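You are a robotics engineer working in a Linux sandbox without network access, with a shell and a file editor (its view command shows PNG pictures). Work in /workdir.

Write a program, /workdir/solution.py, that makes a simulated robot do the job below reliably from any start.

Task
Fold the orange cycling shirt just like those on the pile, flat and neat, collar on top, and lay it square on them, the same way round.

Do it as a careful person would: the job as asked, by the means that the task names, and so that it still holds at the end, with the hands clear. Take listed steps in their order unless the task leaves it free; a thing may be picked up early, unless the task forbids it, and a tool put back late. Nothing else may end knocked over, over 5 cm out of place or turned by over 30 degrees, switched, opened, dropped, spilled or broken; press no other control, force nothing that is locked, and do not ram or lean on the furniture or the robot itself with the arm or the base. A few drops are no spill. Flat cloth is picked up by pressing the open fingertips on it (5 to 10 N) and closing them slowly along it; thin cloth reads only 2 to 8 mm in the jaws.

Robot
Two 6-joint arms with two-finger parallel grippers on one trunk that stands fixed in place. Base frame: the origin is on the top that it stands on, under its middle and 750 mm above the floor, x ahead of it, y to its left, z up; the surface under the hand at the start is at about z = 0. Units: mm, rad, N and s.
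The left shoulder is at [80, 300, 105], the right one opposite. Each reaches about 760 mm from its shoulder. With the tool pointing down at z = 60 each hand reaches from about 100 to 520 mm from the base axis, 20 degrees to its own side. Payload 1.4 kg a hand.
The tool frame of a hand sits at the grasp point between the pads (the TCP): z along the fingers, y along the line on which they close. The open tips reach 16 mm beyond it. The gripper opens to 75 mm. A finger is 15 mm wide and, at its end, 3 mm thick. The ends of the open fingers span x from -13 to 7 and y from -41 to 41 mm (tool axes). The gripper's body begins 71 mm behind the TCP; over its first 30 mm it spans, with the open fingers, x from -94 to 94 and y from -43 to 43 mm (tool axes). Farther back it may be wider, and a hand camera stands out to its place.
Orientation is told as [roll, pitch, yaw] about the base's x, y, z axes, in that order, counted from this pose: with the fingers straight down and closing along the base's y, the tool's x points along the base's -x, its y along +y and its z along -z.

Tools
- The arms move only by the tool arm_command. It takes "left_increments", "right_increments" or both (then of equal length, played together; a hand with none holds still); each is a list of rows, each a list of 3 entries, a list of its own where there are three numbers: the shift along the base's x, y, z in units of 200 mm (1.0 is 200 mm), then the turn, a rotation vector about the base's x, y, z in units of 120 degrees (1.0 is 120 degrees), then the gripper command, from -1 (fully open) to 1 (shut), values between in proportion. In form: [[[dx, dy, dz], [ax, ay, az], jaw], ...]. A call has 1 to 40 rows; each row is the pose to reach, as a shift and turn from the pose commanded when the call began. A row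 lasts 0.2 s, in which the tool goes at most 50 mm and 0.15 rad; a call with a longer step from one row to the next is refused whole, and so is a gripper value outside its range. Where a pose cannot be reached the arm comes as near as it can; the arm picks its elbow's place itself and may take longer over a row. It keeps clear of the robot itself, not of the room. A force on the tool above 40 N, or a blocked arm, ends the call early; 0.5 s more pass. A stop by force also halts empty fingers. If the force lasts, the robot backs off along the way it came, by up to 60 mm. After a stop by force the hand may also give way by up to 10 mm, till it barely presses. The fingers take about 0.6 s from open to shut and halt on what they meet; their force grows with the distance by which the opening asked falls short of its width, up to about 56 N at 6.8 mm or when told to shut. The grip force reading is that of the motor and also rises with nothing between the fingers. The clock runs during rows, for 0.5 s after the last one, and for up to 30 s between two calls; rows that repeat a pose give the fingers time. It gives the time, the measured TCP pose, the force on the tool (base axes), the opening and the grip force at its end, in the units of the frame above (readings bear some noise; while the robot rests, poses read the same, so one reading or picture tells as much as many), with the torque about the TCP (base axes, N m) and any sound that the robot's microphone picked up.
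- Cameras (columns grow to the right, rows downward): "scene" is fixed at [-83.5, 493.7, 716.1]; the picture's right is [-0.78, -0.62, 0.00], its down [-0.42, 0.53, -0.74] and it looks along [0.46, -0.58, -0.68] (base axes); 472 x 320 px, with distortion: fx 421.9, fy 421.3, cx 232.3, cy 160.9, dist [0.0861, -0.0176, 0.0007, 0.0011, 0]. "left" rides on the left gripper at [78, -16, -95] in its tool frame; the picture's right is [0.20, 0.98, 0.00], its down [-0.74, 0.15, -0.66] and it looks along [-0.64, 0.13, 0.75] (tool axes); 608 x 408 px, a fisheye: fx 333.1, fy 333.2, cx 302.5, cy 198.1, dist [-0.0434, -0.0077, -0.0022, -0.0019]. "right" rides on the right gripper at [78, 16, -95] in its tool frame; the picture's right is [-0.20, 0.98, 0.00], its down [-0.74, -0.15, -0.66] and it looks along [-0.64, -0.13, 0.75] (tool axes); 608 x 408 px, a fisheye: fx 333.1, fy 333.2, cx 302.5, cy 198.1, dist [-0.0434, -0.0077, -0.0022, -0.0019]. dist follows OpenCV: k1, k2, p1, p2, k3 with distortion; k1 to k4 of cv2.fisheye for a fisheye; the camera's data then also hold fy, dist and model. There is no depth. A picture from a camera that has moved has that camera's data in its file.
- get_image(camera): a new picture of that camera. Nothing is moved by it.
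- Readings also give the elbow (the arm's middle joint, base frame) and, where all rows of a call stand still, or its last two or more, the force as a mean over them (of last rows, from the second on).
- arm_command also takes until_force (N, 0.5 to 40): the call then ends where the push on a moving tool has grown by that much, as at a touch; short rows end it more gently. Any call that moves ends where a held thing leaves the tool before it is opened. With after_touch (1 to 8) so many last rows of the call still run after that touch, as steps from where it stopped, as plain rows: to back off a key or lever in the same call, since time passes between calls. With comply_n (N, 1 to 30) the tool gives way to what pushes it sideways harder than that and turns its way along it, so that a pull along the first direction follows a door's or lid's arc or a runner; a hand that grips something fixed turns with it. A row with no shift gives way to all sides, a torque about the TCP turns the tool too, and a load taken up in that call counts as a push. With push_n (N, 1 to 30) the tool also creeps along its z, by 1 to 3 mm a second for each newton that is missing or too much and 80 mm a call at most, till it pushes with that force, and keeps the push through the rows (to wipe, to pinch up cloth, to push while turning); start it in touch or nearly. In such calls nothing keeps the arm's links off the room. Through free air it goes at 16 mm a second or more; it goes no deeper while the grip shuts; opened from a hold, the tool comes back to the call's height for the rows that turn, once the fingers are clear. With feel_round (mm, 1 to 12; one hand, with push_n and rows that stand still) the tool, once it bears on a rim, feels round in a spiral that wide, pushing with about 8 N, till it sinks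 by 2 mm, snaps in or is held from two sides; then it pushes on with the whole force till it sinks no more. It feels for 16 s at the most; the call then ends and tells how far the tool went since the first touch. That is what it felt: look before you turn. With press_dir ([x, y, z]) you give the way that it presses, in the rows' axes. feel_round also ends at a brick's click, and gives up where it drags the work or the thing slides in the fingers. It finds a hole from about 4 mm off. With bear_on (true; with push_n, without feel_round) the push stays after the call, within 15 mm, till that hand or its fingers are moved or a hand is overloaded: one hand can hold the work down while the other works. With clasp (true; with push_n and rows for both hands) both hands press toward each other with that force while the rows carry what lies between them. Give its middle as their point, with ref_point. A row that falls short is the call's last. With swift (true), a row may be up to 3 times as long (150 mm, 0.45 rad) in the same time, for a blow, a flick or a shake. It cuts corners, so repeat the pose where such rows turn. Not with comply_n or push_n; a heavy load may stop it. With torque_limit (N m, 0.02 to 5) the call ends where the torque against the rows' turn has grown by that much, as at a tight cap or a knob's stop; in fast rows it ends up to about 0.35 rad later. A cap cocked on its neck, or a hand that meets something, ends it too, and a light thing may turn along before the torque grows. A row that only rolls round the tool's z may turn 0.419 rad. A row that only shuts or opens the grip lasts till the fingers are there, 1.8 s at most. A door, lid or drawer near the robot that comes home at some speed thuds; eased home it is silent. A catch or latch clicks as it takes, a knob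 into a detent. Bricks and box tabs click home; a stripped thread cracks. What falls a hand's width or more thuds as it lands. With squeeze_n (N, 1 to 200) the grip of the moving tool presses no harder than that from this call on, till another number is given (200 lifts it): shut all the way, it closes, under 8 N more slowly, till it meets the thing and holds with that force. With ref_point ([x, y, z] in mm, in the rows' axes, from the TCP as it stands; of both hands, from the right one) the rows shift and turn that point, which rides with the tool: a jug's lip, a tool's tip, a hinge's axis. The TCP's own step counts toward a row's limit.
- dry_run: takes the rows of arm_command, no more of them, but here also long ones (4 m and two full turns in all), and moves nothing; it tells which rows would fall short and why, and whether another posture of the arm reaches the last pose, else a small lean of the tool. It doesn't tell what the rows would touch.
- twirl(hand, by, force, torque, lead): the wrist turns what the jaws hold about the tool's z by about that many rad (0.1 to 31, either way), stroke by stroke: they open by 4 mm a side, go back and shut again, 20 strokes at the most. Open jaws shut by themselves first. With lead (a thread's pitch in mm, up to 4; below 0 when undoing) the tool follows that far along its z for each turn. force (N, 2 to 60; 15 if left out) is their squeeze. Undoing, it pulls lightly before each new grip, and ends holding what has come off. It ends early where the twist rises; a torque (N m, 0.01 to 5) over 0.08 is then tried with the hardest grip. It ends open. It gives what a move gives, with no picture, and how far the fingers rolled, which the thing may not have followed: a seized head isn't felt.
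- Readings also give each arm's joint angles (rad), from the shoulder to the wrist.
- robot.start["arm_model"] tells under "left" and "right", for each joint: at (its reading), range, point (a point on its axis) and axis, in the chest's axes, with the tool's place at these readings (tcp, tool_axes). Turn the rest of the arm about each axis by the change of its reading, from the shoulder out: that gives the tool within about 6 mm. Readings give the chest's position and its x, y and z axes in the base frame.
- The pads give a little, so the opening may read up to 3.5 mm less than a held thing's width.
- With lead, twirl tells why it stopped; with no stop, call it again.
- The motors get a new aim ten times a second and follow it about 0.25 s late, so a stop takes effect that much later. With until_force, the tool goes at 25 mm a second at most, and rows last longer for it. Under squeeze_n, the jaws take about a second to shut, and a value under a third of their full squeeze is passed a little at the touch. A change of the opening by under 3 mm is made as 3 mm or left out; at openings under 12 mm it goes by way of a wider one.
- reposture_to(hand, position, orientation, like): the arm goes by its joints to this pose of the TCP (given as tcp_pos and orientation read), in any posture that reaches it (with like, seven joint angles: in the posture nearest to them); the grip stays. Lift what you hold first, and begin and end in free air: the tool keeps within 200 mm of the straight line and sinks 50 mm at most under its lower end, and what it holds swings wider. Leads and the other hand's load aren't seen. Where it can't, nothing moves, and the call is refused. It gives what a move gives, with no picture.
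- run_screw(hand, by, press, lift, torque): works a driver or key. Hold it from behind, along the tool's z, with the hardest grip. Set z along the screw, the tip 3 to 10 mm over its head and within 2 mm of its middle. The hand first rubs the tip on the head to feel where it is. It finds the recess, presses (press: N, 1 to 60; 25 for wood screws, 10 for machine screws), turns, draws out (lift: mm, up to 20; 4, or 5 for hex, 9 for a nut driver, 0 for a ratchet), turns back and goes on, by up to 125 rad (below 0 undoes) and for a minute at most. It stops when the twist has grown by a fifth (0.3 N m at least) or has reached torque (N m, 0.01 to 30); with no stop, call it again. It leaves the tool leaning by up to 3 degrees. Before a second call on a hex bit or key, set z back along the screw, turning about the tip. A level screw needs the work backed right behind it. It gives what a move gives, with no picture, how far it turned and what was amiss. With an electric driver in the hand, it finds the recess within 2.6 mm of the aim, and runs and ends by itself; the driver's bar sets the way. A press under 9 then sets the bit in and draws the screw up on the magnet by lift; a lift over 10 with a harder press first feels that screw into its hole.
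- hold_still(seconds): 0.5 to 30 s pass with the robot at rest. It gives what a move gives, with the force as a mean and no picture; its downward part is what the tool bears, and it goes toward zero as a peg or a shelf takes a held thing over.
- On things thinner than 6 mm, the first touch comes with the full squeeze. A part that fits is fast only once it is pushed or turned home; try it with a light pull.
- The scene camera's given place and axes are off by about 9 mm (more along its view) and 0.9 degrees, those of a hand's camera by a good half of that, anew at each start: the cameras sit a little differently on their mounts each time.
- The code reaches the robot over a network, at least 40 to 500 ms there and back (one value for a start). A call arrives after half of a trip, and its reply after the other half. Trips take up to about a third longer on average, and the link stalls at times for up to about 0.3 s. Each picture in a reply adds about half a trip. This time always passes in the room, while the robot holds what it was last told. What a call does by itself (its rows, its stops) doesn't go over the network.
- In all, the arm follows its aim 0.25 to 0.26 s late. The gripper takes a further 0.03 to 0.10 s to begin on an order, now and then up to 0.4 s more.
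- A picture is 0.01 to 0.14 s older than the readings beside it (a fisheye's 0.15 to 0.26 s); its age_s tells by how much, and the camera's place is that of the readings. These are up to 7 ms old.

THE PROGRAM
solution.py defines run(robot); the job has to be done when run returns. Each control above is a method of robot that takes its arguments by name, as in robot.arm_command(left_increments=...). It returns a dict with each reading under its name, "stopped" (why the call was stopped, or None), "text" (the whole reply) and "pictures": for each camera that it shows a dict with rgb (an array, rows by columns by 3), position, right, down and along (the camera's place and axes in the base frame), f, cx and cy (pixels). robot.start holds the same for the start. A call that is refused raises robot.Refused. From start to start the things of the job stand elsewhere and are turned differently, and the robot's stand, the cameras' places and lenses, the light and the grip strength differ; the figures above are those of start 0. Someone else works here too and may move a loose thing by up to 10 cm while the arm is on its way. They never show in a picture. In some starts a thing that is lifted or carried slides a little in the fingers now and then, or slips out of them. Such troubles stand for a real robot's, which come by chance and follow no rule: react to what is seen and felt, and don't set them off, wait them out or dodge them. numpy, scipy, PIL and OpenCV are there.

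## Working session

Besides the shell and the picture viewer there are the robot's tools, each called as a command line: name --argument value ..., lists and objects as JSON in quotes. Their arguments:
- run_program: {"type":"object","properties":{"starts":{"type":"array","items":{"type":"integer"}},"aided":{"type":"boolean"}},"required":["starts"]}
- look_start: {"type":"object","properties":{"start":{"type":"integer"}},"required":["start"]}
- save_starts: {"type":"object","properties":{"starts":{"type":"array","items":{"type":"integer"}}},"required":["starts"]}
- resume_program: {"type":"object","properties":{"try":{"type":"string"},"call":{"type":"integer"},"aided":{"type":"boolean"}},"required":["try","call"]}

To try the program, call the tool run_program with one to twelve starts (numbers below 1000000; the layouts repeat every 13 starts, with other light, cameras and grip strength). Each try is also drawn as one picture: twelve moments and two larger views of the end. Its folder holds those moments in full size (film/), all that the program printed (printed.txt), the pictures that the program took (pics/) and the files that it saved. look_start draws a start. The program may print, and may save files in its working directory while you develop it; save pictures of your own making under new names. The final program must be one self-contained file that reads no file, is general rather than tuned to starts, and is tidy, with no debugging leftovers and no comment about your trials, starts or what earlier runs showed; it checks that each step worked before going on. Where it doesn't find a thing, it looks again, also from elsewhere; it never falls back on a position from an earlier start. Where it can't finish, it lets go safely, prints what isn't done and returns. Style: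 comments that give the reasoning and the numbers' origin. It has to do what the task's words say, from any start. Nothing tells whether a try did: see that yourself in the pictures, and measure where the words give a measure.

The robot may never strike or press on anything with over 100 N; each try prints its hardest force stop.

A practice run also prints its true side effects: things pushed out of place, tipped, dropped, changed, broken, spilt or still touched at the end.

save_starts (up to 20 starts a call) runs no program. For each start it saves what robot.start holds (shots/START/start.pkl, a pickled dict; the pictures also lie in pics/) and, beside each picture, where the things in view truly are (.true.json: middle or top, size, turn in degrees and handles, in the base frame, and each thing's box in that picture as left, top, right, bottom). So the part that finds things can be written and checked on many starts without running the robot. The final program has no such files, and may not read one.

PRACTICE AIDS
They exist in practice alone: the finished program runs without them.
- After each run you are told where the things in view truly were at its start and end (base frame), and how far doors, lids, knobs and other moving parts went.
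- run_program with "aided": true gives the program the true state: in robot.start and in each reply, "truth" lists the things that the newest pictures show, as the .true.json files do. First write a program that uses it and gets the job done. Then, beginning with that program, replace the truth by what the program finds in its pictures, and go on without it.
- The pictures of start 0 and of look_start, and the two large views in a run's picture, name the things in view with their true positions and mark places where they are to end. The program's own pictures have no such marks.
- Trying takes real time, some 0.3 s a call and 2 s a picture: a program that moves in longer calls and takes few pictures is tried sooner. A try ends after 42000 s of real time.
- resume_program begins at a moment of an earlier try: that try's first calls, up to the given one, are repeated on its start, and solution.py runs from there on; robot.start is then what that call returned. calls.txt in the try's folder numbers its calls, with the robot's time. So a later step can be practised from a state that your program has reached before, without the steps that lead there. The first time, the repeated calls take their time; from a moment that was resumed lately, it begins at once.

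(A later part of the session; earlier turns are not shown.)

View /workdir/dev/m.png

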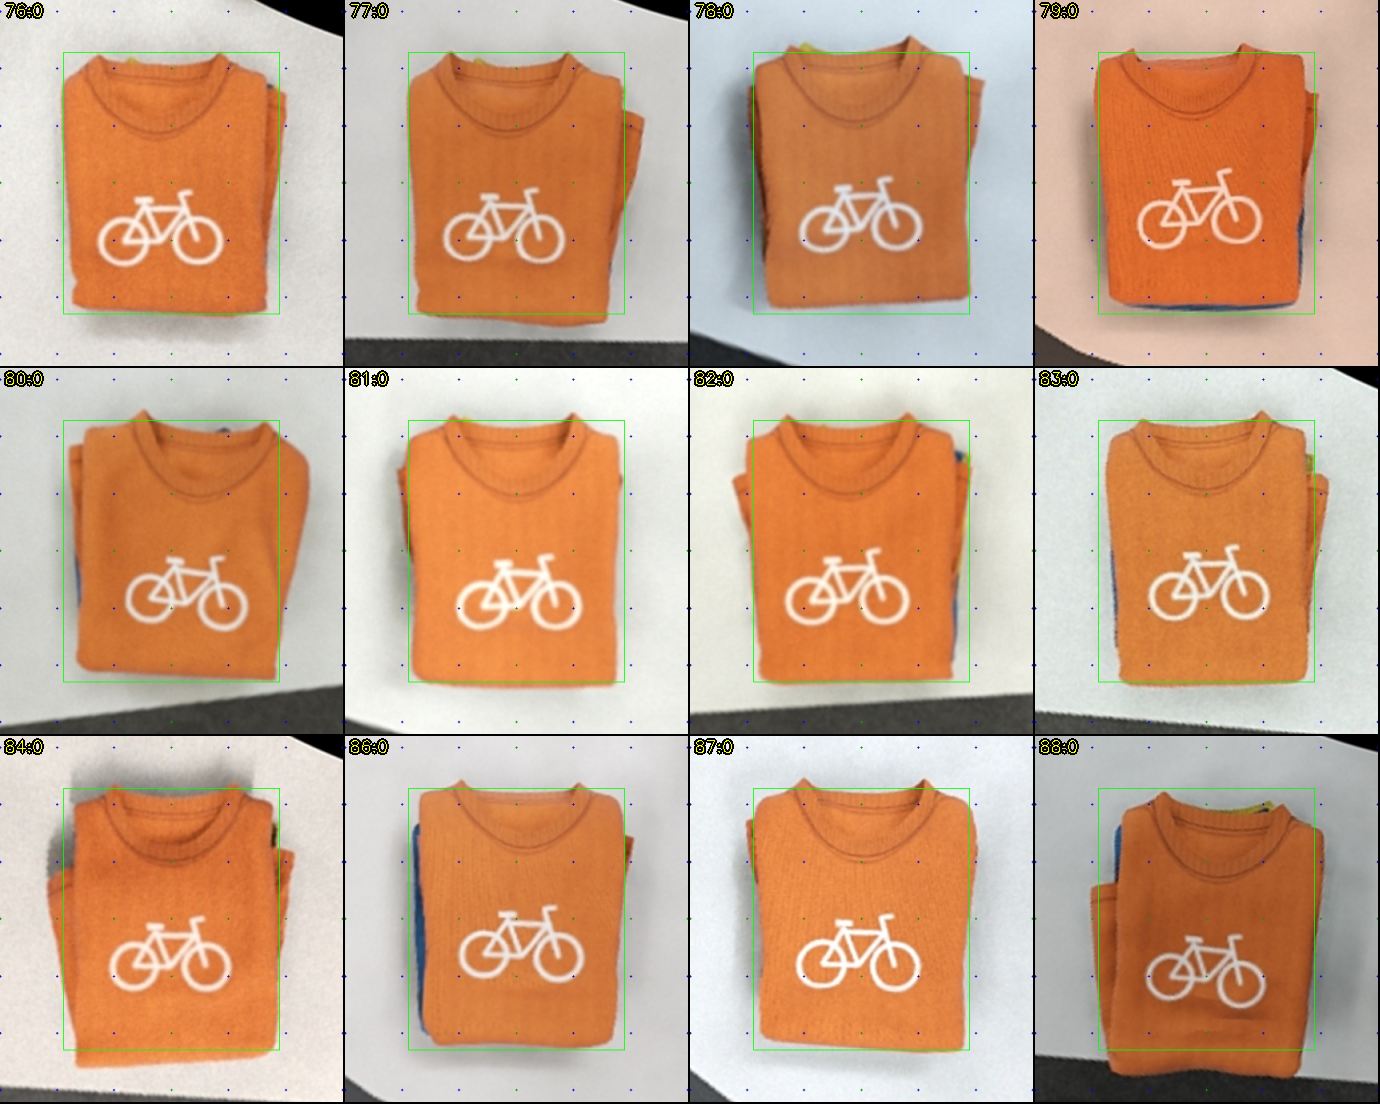

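```bash
cd /workdir; ls; wc -l src/*; cat build.sh; cat dev/var.py; cat src/a_base.py
```

```text
__pycache__
build.sh
dev
lab.sh
log.txt
old
pics
runs
shots
solution.py
src
start0
views.pkl
  480 src/a_base.py
  242 src/b_see.py
  111 src/c_pile.py
  872 src/d_job.py
 1705 total
cat src/a_base.py src/b_see.py src/c_pile.py src/d_job.py dev/hooks.py dev/var.py > solution.py
NECKS=[[78.0, 8.0], [94.0, 34.0], [71.0, 1.0], [94.0, 2.0], [301.0, -393.0], [268.0, -405.0], [293.0, -365.0], [75.0, -7.0], [82.0, -34.0], [86.0, 65.0], [290.0, -404.0], [273.0, -378.0], [291.0, -401.0]]
SNAP=dict(); SCENE=()
_r=dict(CREASE_AT_SHOULDER=8, CREASE_AT_HEM=-18)
VARIANTS={1:_r, 3:_r, 8:_r, 5:_r, 11:_r}
"""Folds the orange T-shirt like those on the pile and lays it square on them.

The shirt lies front down. Each sleeve is swung over its back together with that side, the hem is laid
on the shoulders, and the packet is turned round on the table. Both hands then lift it by its fold and
draw it over the pile's near edge, so that it comes to lie front and collar up. A pile that the two
hands cannot reach together is pushed nearer for this and put back afterwards.

All places come from the hands' cameras. Units: mm, rad and N, in the base frame unless said otherwise.
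"""
import collections
import functools
import itertools

import cv2
import numpy as np
from scipy.ndimage import map_coordinates
from scipy.optimize import least_squares
from scipy.spatial import cKDTree
from scipy.spatial.transform import Rotation

HANDS = ("left", "right")
DOWN = np.diag([-1.0, 1.0, -1.0])   # tool axes at orientation [0, 0, 0]
TIP = np.array([-3.0, 0.0, 16.0])   # middle of the fingertips in the tool frame, from the gripper's data
FULL_OPENING = 75.0
HELD_BACK = "the robot held the arm back"


class Trouble(Exception):
    """A step has failed in a way that the program cannot mend."""


# ---------------------------------------------------------------- geometry

def unit(v):
    v = np.asarray(v, float)
    return v / (np.linalg.norm(v) + 1e-12)


def limit(v, most):
    return v * min(1.0, most / (np.linalg.norm(v) + 1e-12))


def turn(vector):
    return Rotation.from_rotvec(vector).as_matrix()


def turn_vector(matrix):
    return Rotation.from_matrix(matrix).as_rotvec()


def bearing(v):
    return np.arctan2(v[1], v[0])


def toward(angle):
    return np.array([np.cos(angle), np.sin(angle)])


def wrap(angle):
    return (angle + np.pi) % (2 * np.pi) - np.pi


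def at(xy, z):
    return np.array([xy[0], xy[1], z], float)


def normal(v):
    return np.array([-v[1], v[0]])


def mirror(point, a, b):
    """The point's image in the line through a and b."""
    d = unit(np.subtract(b, a))
    return 2 * (a + d * ((np.asarray(point) - a) @ d)) - point


class Frame:
    """A garment's own axes on the table: u from collar to hem, v to the left of that."""

    def __init__(self, origin, angle):
        self.origin, self.angle = np.array(origin, float), float(angle)
        self.axes = np.array([toward(angle), toward(angle + np.pi / 2)])

    def world(self, uv):
        return self.origin + np.asarray(uv, float) @ self.axes

    def local(self, xy):
        return (np.asarray(xy, float) - self.origin) @ self.axes.T

    def moved(self, uv, by=0.0):
        return Frame(self.world(uv), self.angle + by)

    def seen(self, other):
        """The shift and turn that lead from this frame to the other."""
        return self.local(other.origin), wrap(other.angle - self.angle)

    def between(self, other, share, turned):
        return Frame(self.origin + (other.origin - self.origin) * share, self.angle + turned)


def edge_distance(points, polygon):
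    """Distance of each point from an anticlockwise polygon, positive outside."""
    side = np.roll(polygon, -1, 0) - polygon
    d = points[:, None] - polygon
    t = np.clip((d * side).sum(-1) / (side * side).sum(-1), 0, 1)
    r = d - t[..., None] * side
    i = (r * r).sum(-1).argmin(1)
    r, side = r[np.arange(len(points)), i], side[i]
    return np.hypot(*r.T) * np.sign(r[:, 0] * side[:, 1] - r[:, 1] * side[:, 0])


def box(length, width):
    return np.array([(-1, -1), (1, -1), (1, 1), (-1, 1)]) * [length / 2, width / 2]


def along_line(corners, step):
    """Evenly spaced points on a line through the given corners."""
    corners = np.asarray(corners, float)
    s = np.r_[0, np.cumsum(np.linalg.norm(np.diff(corners, axis=0), axis=1))]
    t = np.linspace(0, s[-1], max(2, int(s[-1] / step)))
    return np.c_[np.interp(t, s, corners[:, 0]), np.interp(t, s, corners[:, 1])]


def ring(middle, radius):
    return middle + radius * toward(np.arange(0, 2 * np.pi, 0.5)).T


# ---------------------------------------------------------------- the arms
#
# The arms have six joints and meet each other easily, so all moves are planned as postures. A "step"
# is a dict with a posture for each moving arm, "ways" is one with a list of postures for each.

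# A goal for the fingertips: their place, the bearing along which they close, the way they point, and
# how many mm a miss of one rad in their lean across that bearing is worth beyond the usual.
Goal = collections.namedtuple("Goal", "tip heading pointing firm", defaults=[0])


def aim_at(xy, z, heading, lean=(0, 0), firm=0):
    return Goal(at(xy, z), heading, unit(at(lean, -1)), firm)


class Arm:
    """One arm: its kinematics and the errors of its readings.

    Postures (q) are true joint angles, that is readings plus `offsets`; only `move` turns them
    into commands."""

    JOINTS = [0, 1, 3, 4, 5, 6]     # the third entry of the readings is no joint
    STIFFNESS = np.array([80, 80, 80, 10, 10, 10.0])    # N m for each rad that a joint trails its aim
    # Spheres that wrap the base, upper arm, forearm, wrist and hand to within 15 mm of how the robot's
    # collision guard has them. The hand's, and the corners of the gripper's body, are in tool axes.
    RADII = np.array([57, 55, 55, 55, 55, 45, 45, 32, 46, 33, 33, 14, 11, 11, 9, 8, 15, 5])
    HAND = np.array([(-75, 0, -108), (-42, 52, -102), (-42, -52, -102), (88, 24, -112), (42, 15, -110),
                     (-15, 0, -50), TIP])
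    BODY = np.array([(x, y, -85.0) for x in (-90, -30, 30) for y in (-40, 40)])

    def __init__(self, robot, hand):
        self.robot, self.hand, self.reading = robot, hand, robot.start
        self.other = self.pile = None
        self.side = 1 if hand == "left" else -1     # the arms are mirror images
        model = robot.start["arm_model"][hand]
        chest = np.array(robot.start["chest position"], float)
        self.q0 = np.array(model["at"])[self.JOINTS]
        self.points = np.array(model["point"])[self.JOINTS] + chest
        self.axes = np.array([unit(a) for a in np.array(model["axis"])[self.JOINTS]])
        self.cross = np.array([np.cross(np.eye(3), a) for a in self.axes])
        self.tcp0 = np.array(model["tcp"]) + chest
        self.tool0 = Rotation.from_matrix(np.array(model["tool_axes"]).T).as_matrix()
        self.base = self.points[0, :2]
        ranges = np.array(model["range"])[self.JOINTS]
        self.low, self.high = ranges[:, 0] + 0.08, ranges[:, 1] - 0.08
        self.low[2] = 0.75          # a nearly straight arm follows its aim badly
        if hand == "right":
            self.low[0] = -0.36     # bicycles stand close on this side, and a handlebar may overhang the table
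        self.offsets = np.zeros(6)
        self.mount = np.zeros(6)    # the camera's turn and shift on its mount, in tool axes
        self.rest = np.array([max(-0.5, self.low[0] + 0.15), -0.1, 1.5, 1.3, np.pi / 2, 0.0])
        self.resting_spheres = self.spheres(*self.chain(self.rest))
        self.aim, self.opening = self.read_pose(), FULL_OPENING
        picture = robot.start["pictures"][hand]
        place, tool = self.aim
        self.lens = {k: v for k, v in picture.items() if k != "rgb"}
        self.camera = tool.T @ (picture["position"] - place)
        self.camera_axes = np.array([picture["right"], picture["down"], picture["along"]]) @ tool

    def read(self, what):
        return np.array(self.reading[f"{self.hand}_{what}"], float)

    def read_pose(self):
        return self.read("tcp_pos"), Rotation.from_euler("xyz", self.read("orientation")).as_matrix() @ DOWN

    def posture(self):
        return self.read("joint angles")[self.JOINTS] + self.offsets

    def reach(self, xy):
        return np.linalg.norm(np.asarray(xy) - self.base, axis=-1)

    def chain(self, q):
        """TCP, tool axes, and a point and the axis of each joint."""
        R, t, points, axes = np.eye(3), np.zeros(3), [], []
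        for point, axis, K, d in zip(self.points, self.axes, self.cross, q - self.q0):
            points.append(R @ point + t)
            axes.append(R @ axis)
            step = np.eye(3) + np.sin(d) * K + (1 - np.cos(d)) * K @ K
            t, R = t + R @ (point - step @ point), R @ step
        return R @ self.tcp0 + t, R @ self.tool0, np.array(points), np.array(axes)

    def tip(self, q=None):
        """The fingertips' place and the tool axes, in posture q or else as the arm stands."""
        place, tool = self.chain(self.posture() if q is None else q)[:2]
        return place + tool @ TIP, tool

    def lowest(self, q=None):
        """The height of the fingertips' lower corner: they are 20 mm wide."""
        tip, tool = self.tip(q)
        return tip[2] - 10 * abs(tool[2, 0])

    def spheres(self, place, tool, points, axes):
        shoulder, elbow, forearm, wrist = points[1:5]
        ahead, outward = unit(forearm - elbow), self.side * axes[4]
        crank = elbow + 89 * np.cross(ahead, axes[2])
        return np.vstack([at(self.base, 40), np.linspace(shoulder, elbow, 4),
                          crank, (crank + forearm) / 2 - 35 * ahead, forearm - 70 * ahead,
                          (2 * forearm + wrist) / 3, wrist + 31 * outward, wrist - 38 * outward,
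                          place + self.HAND * [1, -self.side, 1] @ tool.T])

    def guarded(self, q):
        """The spheres where the collision guard, which goes by the readings, has them."""
        return self.spheres(*self.chain(q - self.offsets))

    def misfit(self, q, goal, level):
        """How badly a posture meets a goal, in mm or their worth, and the middles of the arm's spheres.

        The place counts most; the fingers point as asked where reach and room allow. `level` keeps
        both tips equally high, or as unequally as the goal has them, as a pinch needs."""
        place, tool, points, axes = self.chain(q)
        elbow, spheres = points[2], self.spheres(place, tool, points, axes)
        body = place + np.vstack([self.BODY, self.camera]) @ tool.T
        # The hand and the wrist stay well over what the fingertips touch, and over the pile.
        parts = np.vstack([body, spheres[5:11] - np.outer(self.RADII[5:11], [0, 0, 1])])
        floor = min(goal.tip[2], 60) + 48
        if self.pile:
            over_pile = np.clip((70 - self.pile.distance(parts[:, :2])) / 35, 0, 1)
            floor = np.maximum(floor, (self.pile.height + 30) * over_pile)
        # The guard's clearances from the arm's base, the mast's wide foot and its pole, plus 10 mm.
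        crowding = [*(112 - self.reach(body[:, :2])),
                    *(76 - np.hypot(np.hypot(*body[:, :2].T), np.maximum(body[:, 2] - 105, 0))),
                    (30 + self.RADII - np.hypot(*spheres[:, :2].T)).max(), (floor - parts[:, 2]).max()]
        # The elbow stays over the table, clear of the room behind it.
        crowding += [0.5 * max(0, abs(elbow[1]) - 260) - 30 - elbow[0]]
        jaws, askew = toward(goal.heading), tool[:, 2] - goal.pointing
        slope = np.clip(goal.pointing[:2] @ jaws, -0.2, 0.2)
        return np.r_[3 * (place + tool @ TIP - goal.tip), 40 * wrap(bearing(tool[:, 1]) - goal.heading),
                     (40 if level else 20) * askew, goal.firm * askew[:2] @ normal(jaws),
                     (150 if level else 0) * (tool[2, 1] - slope), np.maximum(crowding, 0)], spheres

    def guess(self, goal):
        """The first posture, swung toward the goal and rolled to its heading."""
        azimuth = bearing(goal.tip[:2] - self.base)
        return np.r_[-self.side * azimuth, self.q0[1:5], -self.side * wrap(azimuth + np.pi / 2 - goal.heading)]

    def pressed(self, q, newtons):
        """The aim that makes the soft joints press the fingertips straight down from posture q."""
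        _, _, points, axes = self.chain(q)
        torques = np.cross(axes, self.tip(q)[0] - points)[:, 2] * -newtons / 1000
        return q + torques / self.STIFFNESS

    def aimed_posture(self):
        """The posture that was last commanded, from which the next call's rows count."""
        q = self.posture() - self.offsets
        for _ in range(6):
            place, tool, points, axes = self.chain(q)
            J = np.vstack([np.cross(axes, place - points).T, 200 * axes.T])
            error = np.r_[self.aim[0] - place, 200 * turn_vector(self.aim[1] @ tool.T)]
            q = q + np.linalg.solve(J.T @ J + 10 * np.eye(6), J.T @ error)
        return q + self.offsets

    def row_count(self, a, b, length, swing):
        """How many rows lead from posture a to b, each of `length` mm and `swing` rad at most."""
        poses = [self.chain(q)[:2] for q in np.linspace(a, b, 9)]
        eighths = [max(np.linalg.norm(p[0] - o[0]) / length, np.linalg.norm(turn_vector(p[1] @ o[1].T)) / swing)
                   for o, p in zip(poses, poses[1:])]
        return int(np.ceil(8 * max(eighths)))

    def clearance(self, way):
        """The least gap to the other arm, as that stands now, on a way through these postures."""
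        other = self.other.guarded(self.other.posture())
        return min(gaps(self.guarded(q), other).min()
                   for a, b in zip(way, way[1:]) for q in np.linspace(a, b, 13)[1:])

    def free_way(self, goal):
        """Straight, or else round the other arm by the best of some detours, outward or upward."""
        now = self.posture()
        ways = [[now, goal]]
        if self.clearance(ways[0]) < 30:
            for q in (now, goal):
                swung = np.r_[max(q[0] - 0.35, min(q[0], -0.2)), q[1:]]
                moved = [shifted({self: q}, [x, self.side * y, z])[self]
                         for x, y, z in ((0, 70, 30), (60, 50, 30), (0, 40, 90), (0, 170, 30))]
                ways += [[now, via, goal] for via in [swung] + moved]
        return max(ways, key=lambda way: min(self.clearance(way), 30))[1:]

    def travel(self, goal, opening=None):
        """A quick move through free air. Such rows cut corners, so the last posture is repeated."""
        for _ in range(3):
            stopped = move({self: self.free_way(goal) + [goal]}, 125, opening, swift=True)
            if stopped != HELD_BACK:
                break
            # Halfway to its rest the arm is clear of its joints' ends and of the other arm.
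            move({self: [(self.posture() + self.rest) / 2]}, 45)
        if stopped:
            raise Trouble(f"the {self.hand} arm was stopped on its way ({stopped})")

    def park(self):
        """Drawn up and swung outward, out of the other arm's way and view."""
        if np.abs(self.posture() - self.rest).max() > 0.2:
            self.travel(self.rest)

    def view_posture(self, points, side):
        """The high posture whose camera sees the points best. The wrist is rolled far over, to this
        `side` or (if 0) to either, since only then the camera looks down past the fingers."""
        free, now, best = free_field(self.hand, 14), self.posture(), None
        # Swinging the points about the base tries all angles of the first joint at once.
        swings = np.arange(max(-1.0, self.low[0] + 0.1), 1.6, 0.06)
        c, s = np.cos(swings)[:, None], -self.side * np.sin(swings)[:, None]
        x, y = (points - self.base).T
        swung = np.stack([c * x + s * y + self.base[0], c * y - s * x + self.base[1], 0 * c * x], -1)
        for (shoulder, elbow), (yaw, roll), way in itertools.product(
                ((-0.15, 0.95), (0.0, 0.9), (0.25, 0.78), (0.1, 1.1), (0.5, 0.78)),
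                ((0.55, 1.3), (0.35, 1.6), (0.3, 1.9), (0.1, 1.95), (-0.1, 1.95)), (side,) if side else (1, -1)):
            q = np.array([0, shoulder, elbow, 1.43, np.pi / 2 - way * yaw, way * roll])
            place, tool = self.chain(q)[:2]
            eye = place + tool @ self.camera
            seen = pick(free, project(self.lens, (swung - eye) @ tool @ self.camera_axes.T))
            steep = (eye[2] / np.linalg.norm(swung - eye, axis=-1)).min(1)
            score = 4 * seen.mean(1) + steep - 0.015 * abs(q[5] - now[5])
            for hand_part in (eye, place + tool @ [44, 0, -165.0]):
                dx, dy = hand_part[:2] - self.base
                score -= self.base[0] + c[:, 0] * dx - s[:, 0] * dy < 170       # stay well ahead of the mast
            if not best or score.max() > best[0]:
                best = score.max(), np.r_[swings[score.argmax()], q[1:]]
        return np.clip(best[1], self.low + self.offsets, self.high + self.offsets)

    def picture(self):
        return View(self.robot.get_image(camera=self.hand)["pictures"][self.hand], self)

    def look(self, points, side=0):
        self.travel(self.view_posture(np.asarray(points, float), side), opening=0)
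        return self.picture()


def gaps(left, right):
    """The gap between each sphere of one arm and each of the other."""
    return np.linalg.norm(left[:, None] - right, axis=-1) - Arm.RADII[:, None] - Arm.RADII


def solve(goals, near, level, steady=12):
    """The step, for one arm or both, that best meets their goals, and what is left of the misfit."""
    arms = list(goals)
    misread = [arm.guarded(near[arm]) - arm.spheres(*arm.chain(near[arm])) for arm in arms]
    first = np.concatenate([near[arm] for arm in arms])
    low = np.concatenate([arm.low + arm.offsets for arm in arms])
    high = np.concatenate([arm.high + arm.offsets for arm in arms])

    def misfit(x):
        errors, spheres = zip(*(arm.misfit(q, goals[arm], level) for arm, q in zip(arms, x.reshape(-1, 6))))
        guarded = np.add(spheres, misread)
        if len(arms) == 2:
            # The gap covers the spheres' 15 mm and nearly 10 mm that each arm may stray. Staying
            # `steady`, near the last postures, keeps the way from there short.
            gap = np.minimum(gaps(*guarded), gaps(*spheres) + 10)
            errors += (np.maximum((40 if level else 35) - gap, 0).ravel(), steady * (x - first))
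        else:
            errors += ([max(32 - gaps(guarded[0], arms[0].other.resting_spheres).min(), 0)],)
        return np.concatenate(errors)

    fit = least_squares(misfit, np.clip(first, low + 1e-3, high - 1e-3), bounds=(low, high),
                        ftol=1e-4, xtol=1e-4, max_nfev=40)
    return dict(zip(arms, fit.x.reshape(-1, 6))), np.sqrt(2 * fit.cost)


def shifted(step, by, level=False):
    """The step with the fingertips moved by so much (all alike, or a row for each arm) and the hands
    turned no more than they must."""
    goals = {}
    for (arm, q), shift in zip(step.items(), np.broadcast_to(by, (len(step), 3))):
        tip, tool = arm.tip(q)
        goals[arm] = Goal(tip + shift, bearing(tool[:, 1]), tool[:, 2])
    return solve(goals, step, level)[0]


def through(*steps):
    return {arm: [step[arm] for step in steps] for arm in steps[0]}


def step_of(ways, i):
    return {arm: way[i] for arm, way in ways.items()}


def plan(goals, level=1, flipping=0):
    """The ways through each arm's goals, the first `level` of them level, with the jaws whichever way
    round suits the whole way best. Also gives the worst misfit, or `flipping` if a flip costs more."""
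    best = None
    for flips in itertools.product((0, np.pi), repeat=len(goals)):
        steps, worst = [], flipping * any(flips)
        for i, row in enumerate(zip(*goals.values())):
            wanted = {arm: goal._replace(heading=goal.heading + flip) for arm, flip, goal in zip(goals, flips, row)}
            near = steps[-1] if steps else {arm: solve({arm: goal}, {arm: arm.guess(goal)}, True)[0][arm]
                                            for arm, goal in wanted.items()}
            step, cost = solve(wanted, near, i < level, 12 if steps else 0)
            steps.append(step)
            worst = max(worst, cost * (1.5 if i < level else 1))
            if best and worst > best[1]:
                break
        else:
            best = through(*steps), worst
    return best


def kept_apart(first, last, halvings=3):
    """The steps from the first to the last. Where two wrists would come too near halfway, as when one
    passes round the other, there are steps between at which the hands lean apart."""
    if len(first) == 2 and halvings:
        middle = {arm: (first[arm] + last[arm]) / 2 for arm in first}
        *ends, halfway = (gaps(*(arm.guarded(q) for arm, q in step.items())).min() for step in (first, last, middle))
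        if halfway < min(*ends, 33) - 4:
            middle = shifted(middle, [(arm.tip(first[arm])[0] + arm.tip(last[arm])[0]) / 2 - arm.tip(q)[0]
                                      for arm, q in middle.items()])
            note("apart", float(halfway), halvings)
            return kept_apart(first, middle, halvings - 1) + kept_apart(middle, last, halvings - 1)
    return [last]


def move(ways, length, opening=None, touching=False, swift=False):
    """Leads one arm or both along their ways, in time with each other and in rows of `length` mm at
    most. `opening` may be a list, with one for each step. Returns why the robot stopped, or None."""
    arms = list(ways)
    robot, now = arms[0].robot, {arm: arm.aimed_posture() for arm in arms}
    openings = np.broadcast_to(arms[0].opening if opening is None else opening, len(ways[arms[0]]))
    jaws, rows = arms[0].opening if np.ndim(opening) else openings[0], []
    swing = 0.39 if swift else 0.13     # a little under the limits of a row
    for i, wanted in enumerate(openings):
        for then in kept_apart(now, step_of(ways, i)):
            n = max(1, *(arm.row_count(now[arm], then[arm], length, swing) for arm in arms))
            rows += [([now[arm] + (then[arm] - now[arm]) * share for arm in arms], jaws + (wanted - jaws) * share)
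                     for share in np.arange(1, n + 1) / n]
            now, jaws = then, wanted
    for first in range(0, len(rows), 40):
        increments, aims = {arm.hand + "_increments": [] for arm in arms}, {}
        for postures, jaws in rows[first:first + 40]:
            for arm, q in zip(arms, postures):
                place, tool = aims[arm] = arm.chain(q - arm.offsets)[:2]
                increments[arm.hand + "_increments"].append([
                    ((place - arm.aim[0]) / 200).tolist(),
                    (turn_vector(tool @ arm.aim[1].T) / np.radians(120)).tolist(),
                    float(np.clip(1 - 2 * jaws / FULL_OPENING, -1, 1))])
        try:
            reading = robot.arm_command(**increments, swift=swift)
        except robot.Refused as refusal:
            return str(refusal)
        stopped = reading["stopped"]
        for arm, (place, tool) in aims.items():
            arm.reading, arm.opening = reading, jaws
            got, got_tool = arm.read_pose()
            note("moved", arm, rows, (place, tool), swift)
            if reading["stopped"]:
                arm.aim = got, got_tool
            elif touching:
                arm.aim = place, tool
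            else:
                # Joint friction explains so many mm and rad, and more with cloth in tow. Beyond that
                # the robot has moved its aim, to keep the arm clear of itself.
                play, angle = (np.array([6, 6, 11]), 0.03) if swift else (15, 0.06)
                arm.aim = (got + np.clip(place - got, -play, play),
                           turn(limit(turn_vector(tool @ got_tool.T), angle)) @ got_tool)
                if np.linalg.norm(place - got) > 40:
                    stopped = stopped or HELD_BACK
        if stopped:
            return stopped
    return None
```

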